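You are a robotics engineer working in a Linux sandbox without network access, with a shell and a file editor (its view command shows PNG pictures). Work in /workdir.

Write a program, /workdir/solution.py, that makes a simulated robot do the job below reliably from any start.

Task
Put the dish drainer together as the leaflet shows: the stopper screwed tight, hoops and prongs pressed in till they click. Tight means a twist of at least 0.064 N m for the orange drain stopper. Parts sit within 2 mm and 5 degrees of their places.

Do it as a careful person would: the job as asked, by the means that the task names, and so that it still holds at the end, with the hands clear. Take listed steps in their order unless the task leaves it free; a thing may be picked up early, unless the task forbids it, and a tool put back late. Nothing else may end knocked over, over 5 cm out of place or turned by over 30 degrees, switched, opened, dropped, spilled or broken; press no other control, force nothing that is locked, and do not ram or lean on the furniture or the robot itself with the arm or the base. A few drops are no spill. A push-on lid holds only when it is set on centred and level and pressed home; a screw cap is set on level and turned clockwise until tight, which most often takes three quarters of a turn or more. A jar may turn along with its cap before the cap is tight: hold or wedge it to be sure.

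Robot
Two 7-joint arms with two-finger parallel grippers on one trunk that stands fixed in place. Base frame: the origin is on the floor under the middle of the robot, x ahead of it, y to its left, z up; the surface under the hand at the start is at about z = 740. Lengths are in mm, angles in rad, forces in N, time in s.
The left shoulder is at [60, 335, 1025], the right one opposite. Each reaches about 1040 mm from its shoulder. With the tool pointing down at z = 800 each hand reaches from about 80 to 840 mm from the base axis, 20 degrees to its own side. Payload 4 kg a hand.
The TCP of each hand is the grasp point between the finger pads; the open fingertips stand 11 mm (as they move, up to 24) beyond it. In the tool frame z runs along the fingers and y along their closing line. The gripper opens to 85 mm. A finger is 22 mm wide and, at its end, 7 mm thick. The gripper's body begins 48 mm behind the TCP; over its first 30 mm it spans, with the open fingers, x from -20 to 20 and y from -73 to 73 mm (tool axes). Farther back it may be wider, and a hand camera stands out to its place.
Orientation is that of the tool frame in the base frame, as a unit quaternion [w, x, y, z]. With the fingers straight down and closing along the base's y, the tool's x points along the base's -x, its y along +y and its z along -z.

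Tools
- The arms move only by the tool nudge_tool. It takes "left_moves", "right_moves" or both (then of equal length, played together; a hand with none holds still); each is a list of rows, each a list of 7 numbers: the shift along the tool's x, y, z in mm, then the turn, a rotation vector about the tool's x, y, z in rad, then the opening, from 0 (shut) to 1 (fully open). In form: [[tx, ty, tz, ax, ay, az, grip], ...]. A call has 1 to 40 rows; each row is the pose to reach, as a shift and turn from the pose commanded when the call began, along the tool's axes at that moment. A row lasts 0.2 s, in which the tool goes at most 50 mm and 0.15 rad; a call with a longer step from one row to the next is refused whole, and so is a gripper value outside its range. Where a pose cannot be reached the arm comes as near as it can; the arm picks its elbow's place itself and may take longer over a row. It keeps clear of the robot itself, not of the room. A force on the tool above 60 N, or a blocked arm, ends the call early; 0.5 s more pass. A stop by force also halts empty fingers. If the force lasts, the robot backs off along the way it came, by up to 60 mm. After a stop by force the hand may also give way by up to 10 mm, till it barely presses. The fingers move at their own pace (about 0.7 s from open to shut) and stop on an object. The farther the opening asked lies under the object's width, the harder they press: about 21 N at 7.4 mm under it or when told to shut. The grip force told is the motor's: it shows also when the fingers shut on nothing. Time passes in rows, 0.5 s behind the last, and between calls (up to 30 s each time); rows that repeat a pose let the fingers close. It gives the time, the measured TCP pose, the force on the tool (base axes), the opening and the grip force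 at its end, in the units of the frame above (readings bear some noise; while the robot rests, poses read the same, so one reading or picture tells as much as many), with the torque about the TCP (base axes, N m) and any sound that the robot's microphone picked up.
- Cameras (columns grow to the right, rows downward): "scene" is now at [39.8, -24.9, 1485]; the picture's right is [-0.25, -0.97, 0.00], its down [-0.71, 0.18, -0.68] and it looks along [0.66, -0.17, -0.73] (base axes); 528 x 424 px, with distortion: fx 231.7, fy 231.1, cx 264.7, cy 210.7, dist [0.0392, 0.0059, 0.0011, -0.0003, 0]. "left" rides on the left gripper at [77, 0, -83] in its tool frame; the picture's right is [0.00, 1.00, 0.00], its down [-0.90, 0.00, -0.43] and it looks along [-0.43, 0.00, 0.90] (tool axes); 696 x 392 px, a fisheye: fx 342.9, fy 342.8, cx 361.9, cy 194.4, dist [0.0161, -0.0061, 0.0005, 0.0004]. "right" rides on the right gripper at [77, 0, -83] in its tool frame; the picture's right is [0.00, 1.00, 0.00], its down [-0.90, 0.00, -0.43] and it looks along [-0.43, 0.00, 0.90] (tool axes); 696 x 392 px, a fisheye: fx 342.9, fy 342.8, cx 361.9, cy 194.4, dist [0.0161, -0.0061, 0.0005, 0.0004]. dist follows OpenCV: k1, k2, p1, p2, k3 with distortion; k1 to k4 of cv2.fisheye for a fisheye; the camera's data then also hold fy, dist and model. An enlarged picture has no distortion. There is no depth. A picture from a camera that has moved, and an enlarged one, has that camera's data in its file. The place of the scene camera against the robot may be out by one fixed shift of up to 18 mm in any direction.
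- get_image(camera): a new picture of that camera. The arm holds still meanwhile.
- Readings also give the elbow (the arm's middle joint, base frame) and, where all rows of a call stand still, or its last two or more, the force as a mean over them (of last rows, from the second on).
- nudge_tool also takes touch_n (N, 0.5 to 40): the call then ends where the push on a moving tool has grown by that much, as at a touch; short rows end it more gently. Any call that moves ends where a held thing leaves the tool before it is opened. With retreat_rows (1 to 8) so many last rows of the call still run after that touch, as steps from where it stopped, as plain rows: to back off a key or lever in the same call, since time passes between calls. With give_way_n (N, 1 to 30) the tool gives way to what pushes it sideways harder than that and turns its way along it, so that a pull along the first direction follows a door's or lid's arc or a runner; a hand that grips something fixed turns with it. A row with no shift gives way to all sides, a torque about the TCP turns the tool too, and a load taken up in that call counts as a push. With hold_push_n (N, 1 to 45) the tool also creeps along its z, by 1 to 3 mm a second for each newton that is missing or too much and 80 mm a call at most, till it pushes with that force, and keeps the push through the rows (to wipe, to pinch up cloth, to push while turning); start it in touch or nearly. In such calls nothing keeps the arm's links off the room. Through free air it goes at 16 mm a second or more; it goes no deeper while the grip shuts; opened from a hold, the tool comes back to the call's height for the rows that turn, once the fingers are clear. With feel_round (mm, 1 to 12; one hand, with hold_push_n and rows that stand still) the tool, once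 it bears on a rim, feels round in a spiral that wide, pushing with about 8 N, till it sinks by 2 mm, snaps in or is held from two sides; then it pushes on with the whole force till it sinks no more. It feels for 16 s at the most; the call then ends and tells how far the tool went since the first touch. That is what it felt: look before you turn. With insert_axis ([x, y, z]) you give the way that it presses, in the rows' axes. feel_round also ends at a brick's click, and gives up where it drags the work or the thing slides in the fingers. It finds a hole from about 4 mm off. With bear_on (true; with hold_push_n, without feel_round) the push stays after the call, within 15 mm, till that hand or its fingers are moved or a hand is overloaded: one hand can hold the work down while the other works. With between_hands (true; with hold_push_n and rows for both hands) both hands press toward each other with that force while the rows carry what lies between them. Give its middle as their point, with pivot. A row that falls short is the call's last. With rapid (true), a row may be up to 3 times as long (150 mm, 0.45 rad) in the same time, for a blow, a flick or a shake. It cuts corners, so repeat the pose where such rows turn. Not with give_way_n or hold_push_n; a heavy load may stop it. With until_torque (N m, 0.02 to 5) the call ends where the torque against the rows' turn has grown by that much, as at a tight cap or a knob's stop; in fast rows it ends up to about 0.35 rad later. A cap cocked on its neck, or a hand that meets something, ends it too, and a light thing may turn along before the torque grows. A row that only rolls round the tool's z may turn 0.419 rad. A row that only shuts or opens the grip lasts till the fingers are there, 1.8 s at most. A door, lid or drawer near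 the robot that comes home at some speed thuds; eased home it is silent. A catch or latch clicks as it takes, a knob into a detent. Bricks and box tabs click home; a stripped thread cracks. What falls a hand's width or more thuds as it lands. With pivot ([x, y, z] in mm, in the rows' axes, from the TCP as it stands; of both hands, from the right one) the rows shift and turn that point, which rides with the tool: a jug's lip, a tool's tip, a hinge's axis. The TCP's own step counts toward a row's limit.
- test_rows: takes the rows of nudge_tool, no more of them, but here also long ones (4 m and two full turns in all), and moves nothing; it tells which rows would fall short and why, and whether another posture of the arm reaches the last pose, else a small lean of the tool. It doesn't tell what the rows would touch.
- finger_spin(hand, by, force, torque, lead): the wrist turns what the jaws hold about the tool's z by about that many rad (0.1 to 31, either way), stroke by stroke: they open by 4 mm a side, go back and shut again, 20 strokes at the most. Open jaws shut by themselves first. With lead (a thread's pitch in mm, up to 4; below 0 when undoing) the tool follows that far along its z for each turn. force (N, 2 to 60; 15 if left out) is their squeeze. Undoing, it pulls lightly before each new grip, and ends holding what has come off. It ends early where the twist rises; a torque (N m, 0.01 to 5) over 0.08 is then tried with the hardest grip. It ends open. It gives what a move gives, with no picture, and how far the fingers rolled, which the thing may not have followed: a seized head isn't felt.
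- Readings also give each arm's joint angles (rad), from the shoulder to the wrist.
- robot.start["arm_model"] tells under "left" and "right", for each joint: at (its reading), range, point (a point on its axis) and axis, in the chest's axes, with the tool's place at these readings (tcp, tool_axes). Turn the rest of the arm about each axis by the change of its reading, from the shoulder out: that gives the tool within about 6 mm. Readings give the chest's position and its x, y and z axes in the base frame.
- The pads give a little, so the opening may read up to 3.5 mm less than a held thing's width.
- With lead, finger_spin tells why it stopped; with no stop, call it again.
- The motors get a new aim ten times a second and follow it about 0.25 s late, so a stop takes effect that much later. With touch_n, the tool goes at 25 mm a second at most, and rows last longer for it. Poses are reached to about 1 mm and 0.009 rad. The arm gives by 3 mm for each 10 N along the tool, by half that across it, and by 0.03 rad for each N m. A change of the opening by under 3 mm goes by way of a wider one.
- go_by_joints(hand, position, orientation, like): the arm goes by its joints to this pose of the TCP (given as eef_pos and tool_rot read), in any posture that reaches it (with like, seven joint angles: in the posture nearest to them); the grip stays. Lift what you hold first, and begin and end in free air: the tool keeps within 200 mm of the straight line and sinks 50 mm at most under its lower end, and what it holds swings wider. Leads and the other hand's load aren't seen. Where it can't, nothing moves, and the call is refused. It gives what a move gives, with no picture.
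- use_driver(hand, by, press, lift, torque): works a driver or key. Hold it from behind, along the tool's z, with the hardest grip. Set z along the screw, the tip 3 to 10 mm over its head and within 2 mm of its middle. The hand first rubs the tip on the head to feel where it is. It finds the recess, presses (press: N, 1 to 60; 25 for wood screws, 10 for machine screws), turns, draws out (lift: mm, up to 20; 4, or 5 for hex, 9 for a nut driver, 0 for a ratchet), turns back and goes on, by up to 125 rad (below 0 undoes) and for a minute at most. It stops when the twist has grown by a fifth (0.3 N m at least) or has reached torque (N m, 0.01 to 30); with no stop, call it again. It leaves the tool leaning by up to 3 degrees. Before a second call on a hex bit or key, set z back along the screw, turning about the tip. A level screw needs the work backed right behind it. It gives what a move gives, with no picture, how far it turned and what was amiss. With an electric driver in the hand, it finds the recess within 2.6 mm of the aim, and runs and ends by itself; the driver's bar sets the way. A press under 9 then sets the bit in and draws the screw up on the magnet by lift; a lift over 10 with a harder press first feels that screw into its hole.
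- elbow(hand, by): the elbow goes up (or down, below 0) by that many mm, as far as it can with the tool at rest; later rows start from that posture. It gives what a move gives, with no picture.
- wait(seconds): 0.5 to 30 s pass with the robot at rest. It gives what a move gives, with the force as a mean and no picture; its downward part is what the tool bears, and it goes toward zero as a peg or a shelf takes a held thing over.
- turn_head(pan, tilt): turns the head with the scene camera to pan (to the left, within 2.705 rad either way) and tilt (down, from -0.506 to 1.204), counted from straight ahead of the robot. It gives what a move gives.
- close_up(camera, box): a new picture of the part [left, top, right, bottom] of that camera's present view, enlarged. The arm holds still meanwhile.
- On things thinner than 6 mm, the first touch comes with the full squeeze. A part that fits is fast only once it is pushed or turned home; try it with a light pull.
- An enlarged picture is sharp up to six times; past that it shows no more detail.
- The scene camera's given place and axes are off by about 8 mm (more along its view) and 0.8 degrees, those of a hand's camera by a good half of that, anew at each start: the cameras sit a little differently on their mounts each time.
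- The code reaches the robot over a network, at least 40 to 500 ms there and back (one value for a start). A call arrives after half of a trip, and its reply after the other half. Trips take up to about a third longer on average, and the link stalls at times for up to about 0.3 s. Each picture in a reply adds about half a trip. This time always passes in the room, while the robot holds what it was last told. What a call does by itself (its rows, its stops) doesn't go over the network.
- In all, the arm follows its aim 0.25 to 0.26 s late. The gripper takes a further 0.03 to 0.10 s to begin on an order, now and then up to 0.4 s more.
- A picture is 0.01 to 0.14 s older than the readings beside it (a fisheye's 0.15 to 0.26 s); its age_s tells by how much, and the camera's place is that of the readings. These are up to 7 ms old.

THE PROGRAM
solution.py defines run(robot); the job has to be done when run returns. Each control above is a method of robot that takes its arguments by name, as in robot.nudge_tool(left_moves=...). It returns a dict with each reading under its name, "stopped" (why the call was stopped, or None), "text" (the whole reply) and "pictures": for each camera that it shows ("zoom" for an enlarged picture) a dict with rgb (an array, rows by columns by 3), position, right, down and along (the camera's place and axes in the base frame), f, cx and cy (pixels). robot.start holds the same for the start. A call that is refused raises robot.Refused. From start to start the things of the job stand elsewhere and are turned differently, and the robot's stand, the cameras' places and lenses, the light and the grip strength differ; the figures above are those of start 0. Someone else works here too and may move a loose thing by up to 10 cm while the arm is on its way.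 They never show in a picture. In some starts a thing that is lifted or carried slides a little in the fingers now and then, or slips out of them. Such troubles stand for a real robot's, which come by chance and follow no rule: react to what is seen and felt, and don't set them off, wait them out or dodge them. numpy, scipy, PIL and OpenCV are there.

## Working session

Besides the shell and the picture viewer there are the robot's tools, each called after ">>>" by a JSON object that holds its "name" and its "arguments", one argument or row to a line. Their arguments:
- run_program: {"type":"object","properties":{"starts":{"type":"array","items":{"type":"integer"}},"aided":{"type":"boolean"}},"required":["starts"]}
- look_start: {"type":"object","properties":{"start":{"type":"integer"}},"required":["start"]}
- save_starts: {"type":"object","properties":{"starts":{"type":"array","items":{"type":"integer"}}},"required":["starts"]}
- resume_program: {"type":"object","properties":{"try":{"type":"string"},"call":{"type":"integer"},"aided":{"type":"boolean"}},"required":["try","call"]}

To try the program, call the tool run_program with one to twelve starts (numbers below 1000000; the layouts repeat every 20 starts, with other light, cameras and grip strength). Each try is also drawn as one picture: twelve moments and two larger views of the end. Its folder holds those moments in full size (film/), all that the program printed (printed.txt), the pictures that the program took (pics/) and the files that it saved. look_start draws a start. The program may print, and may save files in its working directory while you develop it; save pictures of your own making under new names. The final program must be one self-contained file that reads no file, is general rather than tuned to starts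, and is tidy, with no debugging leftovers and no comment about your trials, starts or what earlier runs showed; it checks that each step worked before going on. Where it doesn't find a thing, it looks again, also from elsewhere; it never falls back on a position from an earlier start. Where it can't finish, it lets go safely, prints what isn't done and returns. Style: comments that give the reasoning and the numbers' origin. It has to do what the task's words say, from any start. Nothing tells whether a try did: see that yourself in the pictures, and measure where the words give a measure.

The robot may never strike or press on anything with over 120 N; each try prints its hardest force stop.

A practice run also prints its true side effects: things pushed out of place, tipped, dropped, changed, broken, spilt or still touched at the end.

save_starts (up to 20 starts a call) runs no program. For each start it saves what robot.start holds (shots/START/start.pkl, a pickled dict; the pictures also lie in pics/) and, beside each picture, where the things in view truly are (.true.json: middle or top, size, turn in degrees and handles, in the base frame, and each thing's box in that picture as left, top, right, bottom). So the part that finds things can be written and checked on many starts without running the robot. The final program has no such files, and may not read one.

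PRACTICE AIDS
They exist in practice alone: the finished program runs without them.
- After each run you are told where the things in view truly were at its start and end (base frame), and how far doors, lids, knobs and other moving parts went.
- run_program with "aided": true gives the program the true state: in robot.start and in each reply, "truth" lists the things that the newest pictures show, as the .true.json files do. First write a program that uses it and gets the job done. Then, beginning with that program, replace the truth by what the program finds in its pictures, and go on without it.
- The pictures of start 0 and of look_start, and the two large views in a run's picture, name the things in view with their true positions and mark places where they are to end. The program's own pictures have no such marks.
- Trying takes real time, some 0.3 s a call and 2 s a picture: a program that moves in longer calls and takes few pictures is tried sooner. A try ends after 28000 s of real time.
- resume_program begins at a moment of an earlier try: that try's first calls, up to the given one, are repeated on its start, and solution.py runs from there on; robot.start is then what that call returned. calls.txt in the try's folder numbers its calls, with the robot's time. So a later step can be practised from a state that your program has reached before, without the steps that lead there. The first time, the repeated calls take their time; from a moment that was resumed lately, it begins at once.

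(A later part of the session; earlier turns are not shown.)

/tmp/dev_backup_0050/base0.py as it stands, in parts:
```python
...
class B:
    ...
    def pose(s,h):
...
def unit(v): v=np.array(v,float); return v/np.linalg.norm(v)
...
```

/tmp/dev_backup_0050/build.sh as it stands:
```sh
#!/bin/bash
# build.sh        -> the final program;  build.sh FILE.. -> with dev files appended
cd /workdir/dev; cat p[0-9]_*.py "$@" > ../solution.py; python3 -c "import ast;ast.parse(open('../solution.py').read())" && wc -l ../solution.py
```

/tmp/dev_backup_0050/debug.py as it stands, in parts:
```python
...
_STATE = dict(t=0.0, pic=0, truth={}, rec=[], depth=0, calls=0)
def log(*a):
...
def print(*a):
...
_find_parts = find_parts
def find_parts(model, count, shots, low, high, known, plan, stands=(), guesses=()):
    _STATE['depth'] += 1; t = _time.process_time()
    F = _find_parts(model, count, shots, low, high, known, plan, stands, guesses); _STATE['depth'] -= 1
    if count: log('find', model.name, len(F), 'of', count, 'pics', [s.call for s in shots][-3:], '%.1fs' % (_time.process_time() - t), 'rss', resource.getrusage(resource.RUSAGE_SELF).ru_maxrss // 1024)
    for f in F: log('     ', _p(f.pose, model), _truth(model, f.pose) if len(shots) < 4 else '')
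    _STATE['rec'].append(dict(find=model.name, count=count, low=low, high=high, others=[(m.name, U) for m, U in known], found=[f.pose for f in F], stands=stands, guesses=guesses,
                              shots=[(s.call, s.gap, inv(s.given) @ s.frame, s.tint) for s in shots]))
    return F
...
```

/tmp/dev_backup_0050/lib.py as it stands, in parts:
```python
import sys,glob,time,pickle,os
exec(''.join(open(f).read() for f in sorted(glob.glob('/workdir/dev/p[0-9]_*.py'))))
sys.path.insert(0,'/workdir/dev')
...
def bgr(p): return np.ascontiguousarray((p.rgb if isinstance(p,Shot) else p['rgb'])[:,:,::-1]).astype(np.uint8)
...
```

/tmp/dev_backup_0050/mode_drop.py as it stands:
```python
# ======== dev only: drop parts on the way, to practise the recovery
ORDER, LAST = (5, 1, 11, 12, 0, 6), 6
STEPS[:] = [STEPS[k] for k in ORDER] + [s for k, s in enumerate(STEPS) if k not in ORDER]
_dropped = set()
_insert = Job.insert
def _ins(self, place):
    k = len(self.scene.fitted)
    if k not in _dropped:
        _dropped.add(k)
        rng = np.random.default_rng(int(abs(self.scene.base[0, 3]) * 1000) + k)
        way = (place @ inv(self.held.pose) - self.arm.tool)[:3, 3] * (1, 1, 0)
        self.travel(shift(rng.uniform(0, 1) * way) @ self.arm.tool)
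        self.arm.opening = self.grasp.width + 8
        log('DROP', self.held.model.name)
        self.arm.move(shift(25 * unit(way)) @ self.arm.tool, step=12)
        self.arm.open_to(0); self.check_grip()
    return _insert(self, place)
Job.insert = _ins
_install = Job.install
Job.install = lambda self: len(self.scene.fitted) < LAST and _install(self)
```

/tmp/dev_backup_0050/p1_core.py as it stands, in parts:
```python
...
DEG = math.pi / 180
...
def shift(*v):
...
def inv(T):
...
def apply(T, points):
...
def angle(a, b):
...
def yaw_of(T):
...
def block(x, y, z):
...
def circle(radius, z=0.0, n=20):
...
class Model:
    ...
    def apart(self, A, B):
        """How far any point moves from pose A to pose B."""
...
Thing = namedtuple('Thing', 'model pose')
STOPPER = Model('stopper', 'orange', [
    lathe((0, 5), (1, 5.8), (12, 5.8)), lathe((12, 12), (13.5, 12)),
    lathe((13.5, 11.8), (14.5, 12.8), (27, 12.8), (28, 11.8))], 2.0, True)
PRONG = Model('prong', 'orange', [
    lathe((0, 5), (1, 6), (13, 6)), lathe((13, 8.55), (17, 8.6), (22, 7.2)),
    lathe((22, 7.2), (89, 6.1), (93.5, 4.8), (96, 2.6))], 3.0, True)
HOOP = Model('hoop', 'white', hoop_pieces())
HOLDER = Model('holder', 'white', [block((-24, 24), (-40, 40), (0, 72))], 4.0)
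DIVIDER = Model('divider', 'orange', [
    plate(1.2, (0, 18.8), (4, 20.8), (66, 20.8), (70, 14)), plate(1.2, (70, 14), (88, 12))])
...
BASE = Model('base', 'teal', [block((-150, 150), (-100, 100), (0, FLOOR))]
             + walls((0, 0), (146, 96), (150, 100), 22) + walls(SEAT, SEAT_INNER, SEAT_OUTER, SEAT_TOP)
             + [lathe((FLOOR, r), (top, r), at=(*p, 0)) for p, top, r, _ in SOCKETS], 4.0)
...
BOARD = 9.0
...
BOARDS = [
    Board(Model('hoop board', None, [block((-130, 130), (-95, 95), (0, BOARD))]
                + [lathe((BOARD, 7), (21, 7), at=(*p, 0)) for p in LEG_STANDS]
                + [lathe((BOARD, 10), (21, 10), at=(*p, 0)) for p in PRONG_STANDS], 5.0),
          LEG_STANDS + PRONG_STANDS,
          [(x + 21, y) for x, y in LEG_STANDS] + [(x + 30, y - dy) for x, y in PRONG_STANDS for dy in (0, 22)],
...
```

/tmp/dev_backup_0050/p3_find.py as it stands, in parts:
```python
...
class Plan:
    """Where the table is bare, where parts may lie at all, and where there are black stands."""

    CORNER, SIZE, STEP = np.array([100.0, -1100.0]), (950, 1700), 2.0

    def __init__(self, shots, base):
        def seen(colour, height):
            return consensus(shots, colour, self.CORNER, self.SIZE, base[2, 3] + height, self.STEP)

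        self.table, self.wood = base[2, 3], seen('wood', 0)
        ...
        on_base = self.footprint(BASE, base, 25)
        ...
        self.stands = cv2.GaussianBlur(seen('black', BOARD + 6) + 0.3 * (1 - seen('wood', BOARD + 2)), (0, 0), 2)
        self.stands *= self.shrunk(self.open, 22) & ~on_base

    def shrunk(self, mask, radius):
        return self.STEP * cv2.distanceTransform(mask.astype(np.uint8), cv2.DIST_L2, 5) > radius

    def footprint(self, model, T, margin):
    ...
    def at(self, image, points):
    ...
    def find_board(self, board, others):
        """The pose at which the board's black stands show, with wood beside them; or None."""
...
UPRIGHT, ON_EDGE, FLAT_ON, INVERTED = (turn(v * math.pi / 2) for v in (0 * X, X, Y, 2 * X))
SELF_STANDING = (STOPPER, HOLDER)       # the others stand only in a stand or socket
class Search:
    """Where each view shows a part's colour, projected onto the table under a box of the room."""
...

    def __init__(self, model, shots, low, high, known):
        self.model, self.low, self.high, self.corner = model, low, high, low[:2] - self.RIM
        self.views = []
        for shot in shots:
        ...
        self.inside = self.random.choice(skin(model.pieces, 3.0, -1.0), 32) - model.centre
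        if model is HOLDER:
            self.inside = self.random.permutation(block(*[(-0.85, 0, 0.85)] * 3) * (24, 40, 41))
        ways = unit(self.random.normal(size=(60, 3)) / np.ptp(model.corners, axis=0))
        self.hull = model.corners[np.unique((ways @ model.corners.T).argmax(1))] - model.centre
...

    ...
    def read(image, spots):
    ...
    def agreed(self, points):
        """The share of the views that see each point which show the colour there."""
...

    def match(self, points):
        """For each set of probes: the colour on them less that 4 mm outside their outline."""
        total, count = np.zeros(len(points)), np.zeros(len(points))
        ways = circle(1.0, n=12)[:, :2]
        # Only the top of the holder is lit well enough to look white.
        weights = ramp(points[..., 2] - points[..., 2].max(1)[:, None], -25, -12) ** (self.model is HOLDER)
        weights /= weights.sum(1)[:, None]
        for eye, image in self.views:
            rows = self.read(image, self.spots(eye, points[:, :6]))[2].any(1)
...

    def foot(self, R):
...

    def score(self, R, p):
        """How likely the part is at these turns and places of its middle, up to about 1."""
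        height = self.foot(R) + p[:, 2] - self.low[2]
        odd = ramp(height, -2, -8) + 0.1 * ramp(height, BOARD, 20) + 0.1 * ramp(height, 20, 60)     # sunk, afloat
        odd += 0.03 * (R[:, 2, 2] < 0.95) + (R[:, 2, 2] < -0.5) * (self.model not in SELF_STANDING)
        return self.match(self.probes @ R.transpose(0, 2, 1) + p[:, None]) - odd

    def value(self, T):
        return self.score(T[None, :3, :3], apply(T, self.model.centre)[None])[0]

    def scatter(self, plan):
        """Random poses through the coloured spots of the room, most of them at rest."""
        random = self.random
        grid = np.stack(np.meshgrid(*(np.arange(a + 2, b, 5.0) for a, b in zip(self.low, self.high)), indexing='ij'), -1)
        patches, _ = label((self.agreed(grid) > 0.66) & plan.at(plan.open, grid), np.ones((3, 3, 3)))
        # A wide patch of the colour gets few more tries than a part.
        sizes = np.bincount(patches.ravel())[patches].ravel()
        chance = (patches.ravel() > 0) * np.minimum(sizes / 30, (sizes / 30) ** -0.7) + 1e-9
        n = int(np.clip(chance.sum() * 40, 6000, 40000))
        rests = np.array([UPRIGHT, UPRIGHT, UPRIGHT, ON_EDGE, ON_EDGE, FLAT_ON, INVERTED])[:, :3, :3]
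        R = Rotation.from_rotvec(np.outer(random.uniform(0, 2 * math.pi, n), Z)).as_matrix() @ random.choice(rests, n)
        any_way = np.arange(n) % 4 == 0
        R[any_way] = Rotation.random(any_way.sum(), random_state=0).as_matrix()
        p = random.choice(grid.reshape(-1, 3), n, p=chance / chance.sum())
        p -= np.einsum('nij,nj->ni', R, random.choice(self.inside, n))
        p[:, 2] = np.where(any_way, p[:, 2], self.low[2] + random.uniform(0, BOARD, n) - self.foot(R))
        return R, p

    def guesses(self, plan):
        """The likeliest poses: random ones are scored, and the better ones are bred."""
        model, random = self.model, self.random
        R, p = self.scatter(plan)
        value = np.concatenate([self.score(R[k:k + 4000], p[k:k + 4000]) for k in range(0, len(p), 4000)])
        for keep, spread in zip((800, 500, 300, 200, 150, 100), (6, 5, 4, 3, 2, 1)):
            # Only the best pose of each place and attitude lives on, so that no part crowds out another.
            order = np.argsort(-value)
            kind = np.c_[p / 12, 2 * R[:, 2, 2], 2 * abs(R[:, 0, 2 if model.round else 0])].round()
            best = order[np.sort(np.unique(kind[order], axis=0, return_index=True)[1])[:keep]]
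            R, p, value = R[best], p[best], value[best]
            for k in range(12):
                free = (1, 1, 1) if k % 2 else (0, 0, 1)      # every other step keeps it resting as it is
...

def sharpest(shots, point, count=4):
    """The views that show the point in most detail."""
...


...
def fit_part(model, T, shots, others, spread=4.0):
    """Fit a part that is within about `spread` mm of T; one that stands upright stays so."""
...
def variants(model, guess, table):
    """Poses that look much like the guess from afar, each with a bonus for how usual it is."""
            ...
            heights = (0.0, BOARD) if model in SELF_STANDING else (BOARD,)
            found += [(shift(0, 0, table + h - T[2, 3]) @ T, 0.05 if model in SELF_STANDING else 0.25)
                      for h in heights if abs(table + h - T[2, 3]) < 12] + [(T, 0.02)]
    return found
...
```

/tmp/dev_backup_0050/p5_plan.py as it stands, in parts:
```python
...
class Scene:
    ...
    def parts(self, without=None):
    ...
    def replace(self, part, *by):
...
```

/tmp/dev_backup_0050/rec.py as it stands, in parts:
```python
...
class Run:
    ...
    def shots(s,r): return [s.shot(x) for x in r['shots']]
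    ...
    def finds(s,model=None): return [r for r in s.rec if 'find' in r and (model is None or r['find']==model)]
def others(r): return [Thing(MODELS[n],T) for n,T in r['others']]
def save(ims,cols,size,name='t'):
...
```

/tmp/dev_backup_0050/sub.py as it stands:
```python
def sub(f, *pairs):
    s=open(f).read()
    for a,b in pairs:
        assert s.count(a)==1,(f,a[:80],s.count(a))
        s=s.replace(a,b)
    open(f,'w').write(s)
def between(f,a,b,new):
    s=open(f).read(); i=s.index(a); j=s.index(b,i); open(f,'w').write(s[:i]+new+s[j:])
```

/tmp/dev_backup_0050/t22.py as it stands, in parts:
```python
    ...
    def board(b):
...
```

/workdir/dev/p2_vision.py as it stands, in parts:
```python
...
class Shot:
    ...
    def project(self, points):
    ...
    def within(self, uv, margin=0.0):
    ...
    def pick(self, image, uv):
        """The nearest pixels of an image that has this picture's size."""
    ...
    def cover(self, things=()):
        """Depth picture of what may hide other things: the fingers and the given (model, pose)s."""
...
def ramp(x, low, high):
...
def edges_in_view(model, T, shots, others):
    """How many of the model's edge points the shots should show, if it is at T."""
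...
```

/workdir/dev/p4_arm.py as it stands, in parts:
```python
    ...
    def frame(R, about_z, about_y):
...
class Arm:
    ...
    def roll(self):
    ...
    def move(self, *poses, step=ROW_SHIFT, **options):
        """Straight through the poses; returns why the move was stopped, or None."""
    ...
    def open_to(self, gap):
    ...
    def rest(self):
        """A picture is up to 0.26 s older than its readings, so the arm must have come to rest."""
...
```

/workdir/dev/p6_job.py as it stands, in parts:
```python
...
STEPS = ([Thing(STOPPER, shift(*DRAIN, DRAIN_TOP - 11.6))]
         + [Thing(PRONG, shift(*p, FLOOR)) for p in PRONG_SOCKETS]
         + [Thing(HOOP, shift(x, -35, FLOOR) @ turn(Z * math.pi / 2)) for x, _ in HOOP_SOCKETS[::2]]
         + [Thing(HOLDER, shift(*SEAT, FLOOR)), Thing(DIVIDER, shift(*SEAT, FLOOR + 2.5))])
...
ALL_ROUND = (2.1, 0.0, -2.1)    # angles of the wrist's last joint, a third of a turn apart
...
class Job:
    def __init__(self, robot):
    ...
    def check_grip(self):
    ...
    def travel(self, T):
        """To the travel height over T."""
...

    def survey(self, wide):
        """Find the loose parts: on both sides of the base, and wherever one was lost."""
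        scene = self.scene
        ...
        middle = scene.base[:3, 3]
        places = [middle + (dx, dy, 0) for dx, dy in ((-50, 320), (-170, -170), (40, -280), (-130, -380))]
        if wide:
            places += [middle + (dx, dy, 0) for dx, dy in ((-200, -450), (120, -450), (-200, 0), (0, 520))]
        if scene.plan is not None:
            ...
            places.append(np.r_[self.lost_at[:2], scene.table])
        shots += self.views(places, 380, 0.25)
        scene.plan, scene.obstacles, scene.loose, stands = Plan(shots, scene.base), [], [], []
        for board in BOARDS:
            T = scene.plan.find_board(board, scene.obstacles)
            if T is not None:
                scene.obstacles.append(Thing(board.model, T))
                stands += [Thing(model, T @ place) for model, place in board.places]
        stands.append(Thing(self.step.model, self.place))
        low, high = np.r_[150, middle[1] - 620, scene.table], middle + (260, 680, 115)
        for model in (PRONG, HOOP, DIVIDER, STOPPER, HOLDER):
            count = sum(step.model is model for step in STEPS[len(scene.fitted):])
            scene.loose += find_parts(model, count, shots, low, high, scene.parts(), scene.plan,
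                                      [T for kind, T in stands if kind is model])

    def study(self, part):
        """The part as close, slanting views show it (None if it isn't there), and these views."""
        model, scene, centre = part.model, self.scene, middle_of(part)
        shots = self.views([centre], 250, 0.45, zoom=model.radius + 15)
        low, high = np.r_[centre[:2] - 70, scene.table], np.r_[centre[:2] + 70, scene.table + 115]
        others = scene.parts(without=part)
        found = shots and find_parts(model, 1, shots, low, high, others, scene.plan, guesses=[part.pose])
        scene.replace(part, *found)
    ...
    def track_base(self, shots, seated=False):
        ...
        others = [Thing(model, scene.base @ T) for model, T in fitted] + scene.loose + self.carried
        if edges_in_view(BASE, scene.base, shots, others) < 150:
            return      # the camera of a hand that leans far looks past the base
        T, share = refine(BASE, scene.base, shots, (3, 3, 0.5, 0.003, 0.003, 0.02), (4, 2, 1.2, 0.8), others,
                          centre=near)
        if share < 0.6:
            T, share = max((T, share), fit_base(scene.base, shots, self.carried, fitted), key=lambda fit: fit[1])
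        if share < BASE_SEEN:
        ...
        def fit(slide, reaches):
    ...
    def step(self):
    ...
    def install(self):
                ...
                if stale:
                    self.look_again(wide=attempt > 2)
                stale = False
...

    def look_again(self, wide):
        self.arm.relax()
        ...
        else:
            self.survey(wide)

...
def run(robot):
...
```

```bash
cd /workdir/dev; python3 - <<'E'
from sub import *
sub('p6_job.py',
('''        if edges_in_view(BASE, scene.base, shots, others) < 150:
            return      # the camera of a hand that leans far looks past the base
''',''),
('''        if share < 0.6:
            T, share = max(''','''        if share < 0.6 and edges_in_view(BASE, scene.base, shots, others) < 100:
            return      # the camera of a hand that leans far looks past the base
        if share < 0.6:
            T, share = max('''))
between('p6_job.py','''        for board in BOARDS:
            T = scene.plan.find_board''','''    def study(self''','''        for board in BOARDS:
            T = scene.plan.find_board(board, scene.obstacles)
            if T is not None:
                scene.obstacles.append(Thing(board.model, T))
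                stands += [Thing(model, T @ place) for model, place in board.places]
        stands.append(Thing(self.step.model, self.place))
        low, high = np.r_[150, middle[1] - 620, scene.table], middle + (260, 680, 115)
        # What is found hides its own pixels from the later searches, so the plainest cases go first.
        for anywhere, model in itertools.product((False, True), (HOLDER, STOPPER, PRONG, DIVIDER, HOOP)):
            count = (sum(step.model is model for step in STEPS[len(scene.fitted):])
                     - sum(part.model is model for part in scene.loose))
            guesses = [] if anywhere else [T for kind, T in stands if kind is model]
            if count and (anywhere or guesses):
                scene.loose += find_parts(model, count, shots, low, high, scene.parts(), scene.plan, guesses, anywhere)

''')
sub('p6_job.py',('find_parts(model, 1, shots, low, high, others, scene.plan, guesses=[part.pose])','find_parts(model, 1, shots, low, high, others, scene.plan, [part.pose])'))

sub('p3_find.py',
('''    """Where the table is bare, where parts may lie at all, and where there are black stands."""''',
 '''    """The table from above: where it is bare, where parts may lie and how high, and the black stands."""'''),
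('''        self.stands *= self.shrunk(self.open, 22) & ~on_base
''','''        self.stands *= self.shrunk(self.open, 22) & ~on_base
        # A part may rest on the base's rim and sockets, and on a board even if that isn't found.
        self.floor = np.where(self.footprint(BASE, base, 6), 22.0, BOARD)
'''),
('''        if model is HOLDER:
            self.inside = self.random.permutation(block(*[(-0.85, 0, 0.85)] * 3) * (24, 40, 41))
''','''        if model is HOLDER:         # five on each face
            face = [(0, 0), *itertools.product((-0.8, 0.8), repeat=2)]
            self.inside = np.array([np.roll((side, a, b), k) for a, b in face for k in range(3)
                                    for side in (-1, 1)]) * (24, 40, 36)
'''),
('''    def match(self, points):
        """For each set of probes: the colour on them less that 4 mm outside their outline."""
        total, count = np.zeros(len(points)), np.zeros(len(points))
        ways = circle(1.0, n=12)[:, :2]
        # Only the top of the holder is lit well enough to look white.
        weights = ramp(points[..., 2] - points[..., 2].max(1)[:, None], -25, -12) ** (self.model is HOLDER)
        weights /= weights.sum(1)[:, None]
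''','''    def match(self, R, points):
        """For each set of probes: the colour on them less that 4 mm outside their outline."""
        total, count, weights = np.zeros(len(points)), np.zeros(len(points)), np.ones(points.shape[:2])
        ways = circle(1.0, n=12)[:, :2]
        if self.model is HOLDER:    # only its upper faces are lit well enough to look white
            facing = np.sign(self.probes) * (abs(self.probes) == (24, 40, 36))
            weights = ramp(R[:, 2] @ facing.T, 0.3, 0.8)
        weights /= weights.sum(1)[:, None]
'''))
between('p3_find.py','''    def score(self, R, p):''','''def sharpest(''','''    def score(self, R, p):
        """How likely the part is at these turns and places of its middle, up to about 1."""
        points = self.probes @ R.transpose(0, 2, 1) + p[:, None]
        heights = points[..., 2] - self.low[2]
        clear = (heights - self.plan.at(self.plan.floor, points)).min(1)
        odd = ramp(heights.min(1), -1, -7) + 0.2 * ramp(clear, 2, 15)       # sunk, afloat
        if self.model in SELF_STANDING:
            odd += 0.03 * (R[:, 2, 2] < 0.95)
        else:       # out of a stand it most likely lies flat, and never stands on its head
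            odd += 0.15 * ramp(np.ptp(heights, axis=1), 40, 70) + (R[:, 2, 2] < -0.5)
        return self.match(R, points) - odd

    def value(self, T):
        return self.score(T[None, :3, :3], apply(T, self.model.centre)[None])[0]

    def scatter(self):
        """Random poses through the coloured spots of the room, most of them at rest."""
        random, plan = self.random, self.plan
        grid = np.stack(np.meshgrid(*(np.arange(a + 2, b, 5.0) for a, b in zip(self.low, self.high)), indexing='ij'), -1)
        patches, _ = label((self.agreed(grid) > 0.66) & plan.at(plan.open, grid), np.ones((3, 3, 3)))
        # A wide patch of the colour gets few more tries than a part.
        sizes = np.bincount(patches.ravel())[patches].ravel()
        chance = (patches.ravel() > 0) * np.minimum(sizes / 30, (sizes / 30) ** -0.7) + 1e-9
        n = int(np.clip(chance.sum() * 40, 12000, 40000))
        rests = np.array([UPRIGHT, UPRIGHT, ON_EDGE, ON_EDGE, FLAT_ON, INVERTED])[:, :3, :3]
        R = Rotation.from_rotvec(np.outer(random.uniform(0, 2 * math.pi, n), Z)).as_matrix() @ random.choice(rests, n)
        any_way = np.arange(n) % 4 == 0
        R[any_way] = Rotation.random(any_way.sum(), random_state=0).as_matrix()
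        p = random.choice(grid.reshape(-1, 3), n, p=chance / chance.sum())
        p -= np.einsum('nij,nj->ni', R, random.choice(self.inside, n))
        p[:, 2] = self.low[2] + random.uniform(0, plan.at(plan.floor, p)) - self.foot(R)
        return R, p

    def guesses(self):
        """The likeliest poses: random ones are scored, and the better ones are bred."""
        model, random = self.model, self.random
        R, p = self.scatter()
        value = np.concatenate([self.score(R[k:k + 4000], p[k:k + 4000]) for k in range(0, len(p), 4000)])
        for keep, spread in zip((800, 500, 300, 200, 150, 100), (6, 5, 4, 3, 2, 1)):
            # Only the best pose of each place and attitude lives on, and each region keeps its best
            # few, so that a wide patch of glare doesn't crowd out a part.
            order = np.argsort(-value)
            kind = np.c_[p / 12, 2 * R[:, 2, 2], 2 * abs(R[:, 0, 2 if model.round else 0])].round()
            best = order[np.sort(np.unique(kind[order], axis=0, return_index=True)[1])]
            best = best[np.argsort(0.04 * np.log1p(places_in(p[best, :2] // 70 @ (1, 1000))) - value[best])[:keep]]
            R, p, value = R[best], p[best], value[best]
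            for k in range(12):
                free = (1, 1, 1) if k % 2 else (0, 0, 1)      # every other step keeps it resting as it is
                R1 = Rotation.from_rotvec(random.normal(0, spread / model.radius, p.shape) * free).as_matrix() @ R
                p1 = p + random.normal(0, 0.6 * spread, p.shape) * (1, 1, free[0])
                value1 = self.score(R1, p1)
                better = value1 > value
                R[better], p[better], value[better] = R1[better], p1[better], value1[better]
        found = []
        for k in np.argsort(-value):
            T = pose(R[k], p[k]) @ shift(-model.centre)
            near = [other for _, other in found if np.linalg.norm(apply(T - other, model.centre)) < 40]
            if value[k] > 0.2 and all(model.apart(T, other) > 10 for other in near):
                found.append((value[k] - 0.03 * len(near), T))
        return [T for _, T in sorted(found, key=lambda guess: -guess[0])]


def places_in(groups):
    """For each item, how many earlier ones are of its group."""
    order = np.argsort(groups, kind='stable')
    places = np.empty(len(groups))
    places[order] = np.arange(len(groups)) - np.searchsorted(groups[order], groups[order])
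    return places


''')
sub('p3_find.py',('''    def __init__(self, model, shots, low, high, known):
        self.model, self.low, self.high, self.corner = model, low, high, low[:2] - self.RIM
''','''    def __init__(self, model, shots, low, high, known, plan):
        self.model, self.plan, self.low, self.high, self.corner = model, plan, low, high, low[:2] - self.RIM
'''))
s=open('p3_find.py').read(); s=s[:s.index('def find_parts(')]+'''def find_parts(model, count, shots, low, high, known, plan, guesses, anywhere=True):
    """Up to `count` parts of this kind in a box over the table: just at the guesses, or anywhere."""
    search, fits, found = Search(model, shots, low, high, known, plan), [], []
    for guess in guesses + search.guesses()[:8 + 4 * count] if anywhere else guesses:
        views = sharpest(shots, apply(guess, model.centre))
        for T, bonus in variants(model, guess, low[2]) if anywhere else [(guess, 0.0)]:
            T, share = fit_part(model, T, views, known, 7.0 if anywhere and model is HOLDER else 4.0) if len(views) > 1 else (T, 0)
            value = search.value(T) + 0.3 * (model is HOLDER and T[2, 2] > 0.5)     # its rim is harder to fit
            if share > 0.4 and value > 0.1:
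                fits.append((share + value + bonus, T))
                DBG.append((model.name, anywhere, T, share, value, bonus))
    for _, T in sorted(fits, key=lambda fit: -fit[0]):
        if len(found) < count and all(np.linalg.norm(apply(T - other.pose, model.centre)) > 20 for other in found):
            found.append(Thing(model, T))
    return found
DBG = []
'''
open('p3_find.py','w').write(s)
sub('debug.py',('''def find_parts(model, count, shots, low, high, known, plan, stands=(), guesses=()):''','''def find_parts(model, count, shots, low, high, known, plan, guesses, anywhere=True):'''),
('''low, high, known, plan, stands, guesses); _STATE''','''low, high, known, plan, guesses, anywhere); _STATE'''),
('''stands=stands, guesses=guesses,''','''anywhere=anywhere, guesses=guesses,'''),
("""log('find', model.name, len(F)""","""log('find' if anywhere else 'stands', model.name, len(F)"""))
E
cat > t45.py <<'E'
# whole-survey replay: python3 t45.py run[:call] ...
from rec import *
from multiprocessing import Pool
cv2.setNumThreads(1)
def surveys(R):
    out={}
    for r in R.finds():
        if len(r['shots'])>6: out.setdefault(r['shots'][-1][0],[]).append(r)
    return out
def one(job):
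    name,call=job
    R=Run(name); rs=surveys(R)[call]; r=rs[0]; S=R.shots(r)
    i=[k for k,x in enumerate(R.rec) if x is r][0]
    base=[x['base'] for x in R.rec[i:] if 'base' in x][0]
    TR={}
    for x in R.rec:
        if 'truth' in x and r['shots'][0][0]<=x['call']<=call:
            for t in x['truth']:
                if 'centre' in t:
                    l=TR.setdefault(t['name'],[])
                    if all(np.linalg.norm(np.array(t['centre'])-u['centre'])>8 for u in l): l.append(t)
    fitted=others(r); t0=time.time(); P=Plan(S,base); boards=[]; stands=[]; loose=[]
    for b in BOARDS:
        T=P.find_board(b,boards)
        if T is not None: boards.append(Thing(b.model,T)); stands+=[Thing(m,T@U) for m,U in b.places]
    line=f'{name[:3]}_{name[9:]}:{call} b{len(boards)}'; del DBG[:]
    total={m:sum(s.model is m for s in STEPS)-sum(f.model is m for f in fitted) for m in (HOLDER,STOPPER,PRONG,DIVIDER,HOOP)}
    for anywhere,model in itertools.product((False,True),total):
        count=total[model]-sum(p.model is model for p in loose)
        g=[] if anywhere else [T for k,T in stands if k is model]
        if count and (anywhere or g): loose+=find_parts(model,count,S,r['low'],r['high'],fitted+loose,P,g,anywhere)
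    for model,count in total.items():
        if not count: continue
        F=[p for p in loose if p.model is model]
        tr=[t for k,l in TR.items() if model.name in k and 'board' not in k for t in l]
        errs=[]
        for f in F:
            c=apply(f.pose,model.centre); t=min(tr,key=lambda t:np.linalg.norm(c-t['centre']))
            errs.append((np.linalg.norm(c-t['centre']),abs(angle(f.pose[:3,2],Z)/DEG-t['tilt'])))
        e=np.array(errs).reshape(-1,2); bad=len(F)<count or e[:,0].max()>4 or e[:,1].max()>6
        q=[d[3:5] for d in DBG if d[1] and any(d[2] is f.pose for f in F)]
        if bad or (q and model not in SELF_STANDING):
            line+=f' | {"**" if bad else ""}{model.name[:4]} {len(F)}/{count} {e[:,0].max() if len(e) else 0:.1f}mm {e[:,1].max() if len(e) else 0:.0f}d '+' '.join('%.2f/%.2f'%x for x in q)
    return line+f' {time.time()-t0:.0f}s'
if __name__=='__main__':
    jobs=[]
    for a in sys.argv[1:]:
        n,*calls=a.split(':')
        for d in sorted(glob.glob(f'/workdir/runs/{n}')):
            d=os.path.basename(d)
            if not os.path.exists(f'/workdir/runs/{d}/rec.pkl'): continue
            jobs+=[(d,c) for c in surveys(Run(d)) if not calls or str(c) in calls]
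    with Pool(2) as p:
        for l in p.imap(one,jobs): print(l,flush=True)
E
export OMP_NUM_THREADS=1 OPENBLAS_NUM_THREADS=1; time python3 t45.py 016_start60:132:205:298:381:556:652:748 016_start61:138:241 015_start41:456:547:780
```

```text
016_60:132 b2 | hoop 6/6 2.4mm 0d 0.86/0.86 34s
016_60:205 b2 | hoop 6/6 3.5mm 4d 0.52/0.75 0.45/0.58 36s
016_60:298 b2 | pron 4/4 2.0mm 0d 0.94/0.81 | hoop 5/5 2.5mm 0d 0.82/0.87 43s
016_60:381 b2 | **hoop 5/5 2.6mm 10d 0.54/0.60 32s
016_60:556 b2 | hoop 5/5 3.2mm 2d 0.68/0.81 46s
016_60:652 b2 | **hold 1/1 1.1mm 13d 0.95/0.92 | hoop 5/5 2.0mm 0d 0.78/0.86 46s
016_60:748 b2 | hoop 5/5 2.6mm 0d 0.79/0.87 49s
016_61:138 b2 | divi 1/1 1.5mm 0d 0.71/0.38 | hoop 6/6 1.8mm 1d 0.79/0.57 40s
016_61:241 b2 | pron 4/4 1.8mm 1d 0.95/0.90 | divi 1/1 1.6mm 0d 0.68/0.33 41s
015_41:456 b2 | **hoop 3/3 3.5mm 9d 0.48/0.51 30s
015_41:547 b2 | hoop 3/3 2.2mm 1d 0.91/0.82 28s
015_41:780 b2 | hoop 1/1 2.7mm 3d 0.69/0.77 26s
real	3m51.236s
user	7m24.220s
sys	0m3.583s
```

```bash
cd /workdir/dev; python3 - <<'E'
from sub import *
s=open('p3_find.py').read()
s=s.replace("                DBG.append((model.name, anywhere, T, share, value, bonus))\n","").replace("DBG = []\n","")
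s=s.replace("""            T, share = fit_part(model, T, views, known, 7.0 if anywhere and model is HOLDER else 4.0) if len(views) > 1 else (T, 0)
""","""            T, share = fit_part(model, T, views, known, 7 if model is HOLDER else 4) if len(views) > 1 else (T, 0)
""")
open('p3_find.py','w').write(s)
sub('lib.py',("exec(''.join(open(f).read() for f in sorted(glob.glob('/workdir/dev/p[0-9]_*.py'))))",
"DBG=[]\nexec(''.join(open(f).read() for f in sorted(glob.glob('/workdir/dev/p[0-9]_*.py'))).replace('fits.append((share + value + bonus, T))','fits.append((share + value + bonus, T)); DBG.append((model.name, anywhere, T, share, value, bonus))'))"))
open('mode_drop.py','w').write('''# ======== dev only: drop parts on the way, to practise the recovery
import os, re
_N = int((re.findall(r'start(\\d+)', os.getcwd()) or ['-1'])[-1])
log('cwd', os.getcwd(), _N)
DROPS = {62: ((1, 5, 0), 3), 63: ((11, 12, 1, 5), 4)}
_TMAX = 1700
if _N in DROPS:
    ORDER, LAST = DROPS[_N]
    STEPS[:] = [STEPS[k] for k in ORDER] + [s for k, s in enumerate(STEPS) if k not in ORDER]
    _dropped = set()
    _insert = Job.insert
    def _ins(self, place):
        k = len(self.scene.fitted)
        if k not in _dropped and not (self.held.model is HOLDER and _N % 2):
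            _dropped.add(k)
            rng = np.random.default_rng(_N + k)
            way = (place @ inv(self.held.pose) - self.arm.tool)[:3, 3] * (1, 1, 0)
            self.travel(shift(rng.uniform(0, 1) * way) @ self.arm.tool)
            self.arm.opening = self.grasp.width + 8
            log('DROP', self.held.model.name)
            self.arm.move(shift(25 * unit(way)) @ self.arm.tool, step=12)
            self.arm.open_to(0); self.check_grip()
        return _insert(self, place)
    Job.insert = _ins
    _install = Job.install
    Job.install = lambda self: len(self.scene.fitted) < LAST and _install(self)
_again = Job.look_again
def _la(self, wide):
    if _STATE['t'] > _TMAX: raise KeyError('time')
    return _again(self, wide)
Job.look_again = _la
''')
E
./build.sh debug.py mode_drop.py; head -3 ../runs/016_start60/printed.txt; export OMP_NUM_THREADS=1 OPENBLAS_NUM_THREADS=1; time python3 t45.py '013_*' '014_*' 2>&1 | tail -22
```

```text
2095 ../solution.py
[70 120s] Looking again: the hoop has left the fingers.
[144 248s] Looking again: the hoop has left the fingers.
[236 400s] Looking again: the prong has left the fingers.
013_20:58 b2 | divi 1/1 1.2mm 0d 0.58/0.32 27s
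013_21:58 b2 | divi 1/1 2.8mm 0d 0.69/0.36 27s
013_22:63 b2 | divi 1/1 0.8mm 0d 0.66/0.37 26s
013_23:62 b2 20s
013_24:58 b2 23s
013_25:62 b2 21s
013_26:64 b2 | **divi 1/1 5.8mm 0d  23s
013_27:58 b2 | divi 1/1 1.0mm 0d 0.54/0.38 25s
013_28:58 b2 21s
013_29:65 b2 24s
014_30:64 b2 | **pron 2/4 0.9mm 0d  | divi 1/1 1.3mm 0d 0.62/0.39 31s
014_31:62 b2 22s
014_32:62 b2 | **stop 1/1 1.6mm 7d 0.68/0.79 22s
014_33:62 b2 | divi 1/1 1.1mm 0d 0.66/0.29 27s
014_34:58 b2 23s
014_35:62 b2 19s
014_36:62 b2 | **divi 1/1 4.4mm 0d 0.80/0.33 28s
014_37:58 b2 | divi 1/1 2.4mm 0d 0.45/0.29 27s
014_38:62 b2 | divi 1/1 2.9mm 0d 0.66/0.41 27s
014_39:58 b2 | **divi 1/1 5.4mm 0d  23s
real	4m7.772s
user	8m3.185s
sys	0m3.087s
```

```bash
cd /workdir/dev; export OMP_NUM_THREADS=1 OPENBLAS_NUM_THREADS=1; cat > t46.py <<'E'
from rec import *
for name in ('014_start30','014_start39','013_start26'):
    R=Run(name); r=R.finds()[0]; S=R.shots(r); base=[x['base'] for x in R.rec if 'base' in x][0]
    TR={}
    for x in R.rec:
        for t in x.get('truth') or []:
            if 'centre' in t: TR[(t['name'],tuple(np.round(t['centre'])))]=t
    print(name,[(k[0],k[1],t.get('yaw')) for k,t in TR.items() if 'board' in k[0] or 'divider' in k[0]])
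    P=Plan(S,base); boards=[]; stands=[]
    for b in BOARDS:
        T=P.find_board(b,boards); boards.append(Thing(b.model,T)); stands+=[Thing(m,T@U) for m,U in b.places]; print(np.round(T[:3,3]),yaw_of(T)/DEG)
    for model in (PRONG,DIVIDER):
        s=Search(model,S,r['low'],r['high'],[],P)
        for m,g in stands:
            if m is model:
                V=sharpest(S,apply(g,m.centre)); T,q=fit_part(m,g,V,[])
                print(' ',m.name,np.round(apply(g,m.centre)),np.round(apply(T,m.centre)),len(V),'%.2f %.2f'%(q,s.value(T)))
E
python3 t46.py
```

```text
014_start30 [('orange cutlery divider', (np.float64(325.0), np.float64(-529.0), np.float64(793.0)), -80.0), ('fittings board', (np.float64(391.0), np.float64(-553.0), np.float64(754.0)), -80.0), ('hoop board', (np.float64(411.0), np.float64(63.0), np.float64(750.0)), -81.0)]
[411.  58. 740.] -81.00000000000001
[ 392. -549.  740.] -70.5
  prong [338. 138. 797.] [339. 139. 797.] 1 0.60 0.06
  prong [347.  79. 797.] [348.  80. 797.] 1 0.64 0.11
  prong [357.  19. 797.] [356.  24. 797.] 2 0.84 0.62
  prong [366. -40. 797.] [366. -36. 797.] 4 0.93 0.76
  divider [ 324. -536.  793.] [ 323. -534.  793.] 4 0.44 -0.13
014_start39 [('orange cutlery divider', (np.float64(423.0), np.float64(-526.0), np.float64(793.0)), -80.0), ('fittings board', (np.float64(488.0), np.float64(-550.0), np.float64(754.0)), -80.0), ('hoop board', (np.float64(516.0), np.float64(63.0), np.float64(750.0)), -86.0)]
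[517.  60. 741.] -85.49999999999999
[ 491. -552.  741.] -76.49999999999999
  prong [450. 145. 798.] [450. 148. 798.] 4 0.84 0.72
  prong [455.  86. 798.] [455.  88. 798.] 4 0.78 0.73
  prong [459.  26. 798.] [459.  28. 798.] 4 0.81 0.62
  prong [464. -34. 798.] [463. -32. 798.] 4 0.78 0.57
  divider [ 424. -532.  794.] [ 423. -531.  794.] 4 0.46 0.13
013_start26 [('orange cutlery divider', (np.float64(387.0), np.float64(-523.0), np.float64(793.0)), -93.0), ('fittings board', (np.float64(445.0), np.float64(-562.0), np.float64(754.0)), -93.0), ('hoop board', (np.float64(445.0), np.float64(76.0), np.float64(750.0)), -85.0)]
[441.  72. 740.] -85.49999999999999
[ 447. -563.  740.] -88.5
  prong [374. 157. 797.] [377. 158. 797.] 3 0.69 0.17
  prong [379.  98. 797.] [380.  98. 797.] 4 0.43 0.24
  prong [383.  38. 797.] [385.  41. 797.] 4 0.65 0.39
  prong [388. -22. 797.] [392. -19. 797.] 4 0.97 0.71
  divider [ 386. -530.  793.] [ 386. -529.  793.] 4 0.58 0.26
```

```bash
cd /workdir/dev; export OMP_NUM_THREADS=1 OPENBLAS_NUM_THREADS=1; cat > t47.py <<'E'
from rec import *
R=Run('014_start30'); r=R.finds()[0]; S=R.shots(r); base=[x['base'] for x in R.rec if 'base' in x][0]
print(base[:3,3])
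c=np.array([338,138,797.]); ims=[]
for s in S:
    uv=s.project(c); 
    if s.within(uv,-50) and apply(inv(s.frame),c)[2]>0:
        print(s.call,np.round(s.frame[:3,3]),np.round(uv),s.within(uv,15),s.pick(s.cover(),uv)>1e5)
        im=bgr(s); cv2.circle(im,tuple(uv.astype(int)),12,(0,255,0),2); ims.append(im)
save(ims[:6],3,450)
E
python3 t47.py
```

```text
[ 497.21463547 -270.28786441  740.39861174]
10 [ 486. -429.  995.] [479. 352.] True False
13 [ 645. -341.  996.] [182. 329.] True False
16 [ 629. -173.  995.] [-37.  98.] False True
55 [ 432. -137. 1075.] [464. 215.] True True
58 [ 308. -623. 1073.] [380. 374.] True False
61 [ 313. -633. 1073.] [383. 376.] False False
64 [ 323. -635. 1076.] [385. 379.] False False
```

View /workdir/pics/t.png

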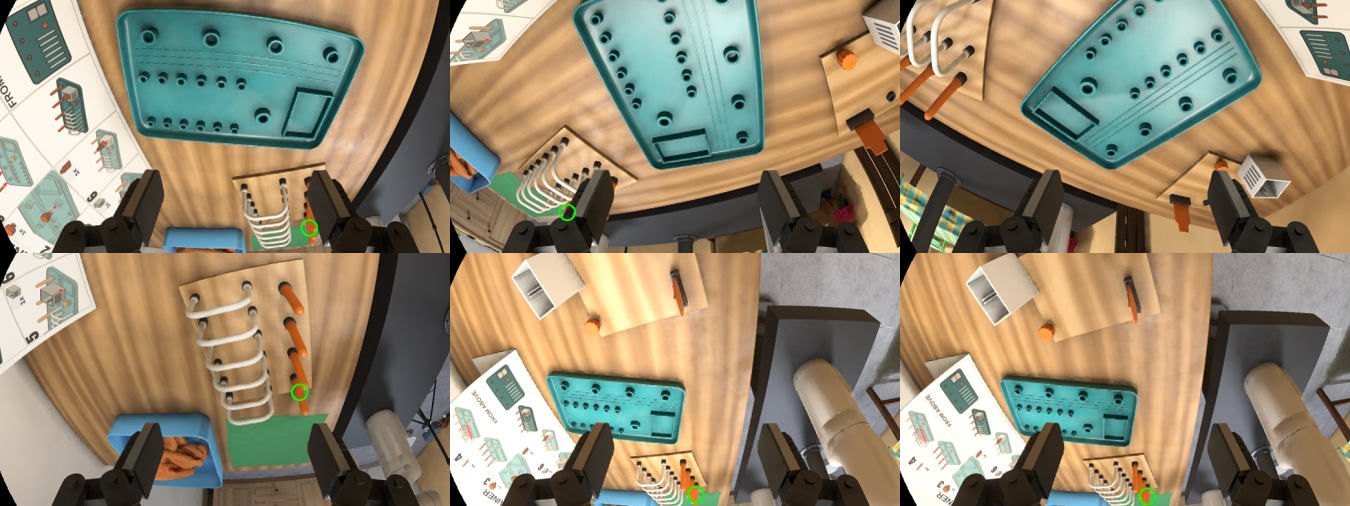

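```bash
cd /workdir/dev; python3 - <<'E'
from sub import *
sub('p6_job.py',
('''    def survey(self, wide):
        """Find the loose parts: on both sides of the base, and wherever one was lost."""''',
'''    def survey(self, attempt):
        """Find the loose parts: on both sides of the base, and wherever one was lost.

        Later attempts look from other sides, and farther afield."""'''),
('((-50, 320), (-170, -170)','((-90, 340), (-170, -170)'),
('        if wide:\n','        if attempt > 2:\n'),
('shots += self.views(places, 380, 0.25)','shots += self.views(places, 380, 0.25, np.add(ALL_ROUND, (0, 0.45, -0.45)[attempt % 3]))'),
('self.look_again(wide=attempt > 2)','self.look_again(attempt)'),
('def look_again(self, wide):','def look_again(self, attempt):'),
('self.survey(wide)','self.survey(attempt)'))
sub('p3_find.py',
('''0.05 if model in SELF_STANDING else 0.25)''','''0.05 if model in SELF_STANDING else 0.3)'''),
('''else [(guess, 0.0)]:''','''else [(guess, 0.15)]:'''),
('''share > 0.4 and value > 0.1:''','''share > 0.4 and value + bonus > 0.2:'''))
E
./build.sh debug.py mode_drop.py
```

```text
2097 ../solution.py
```

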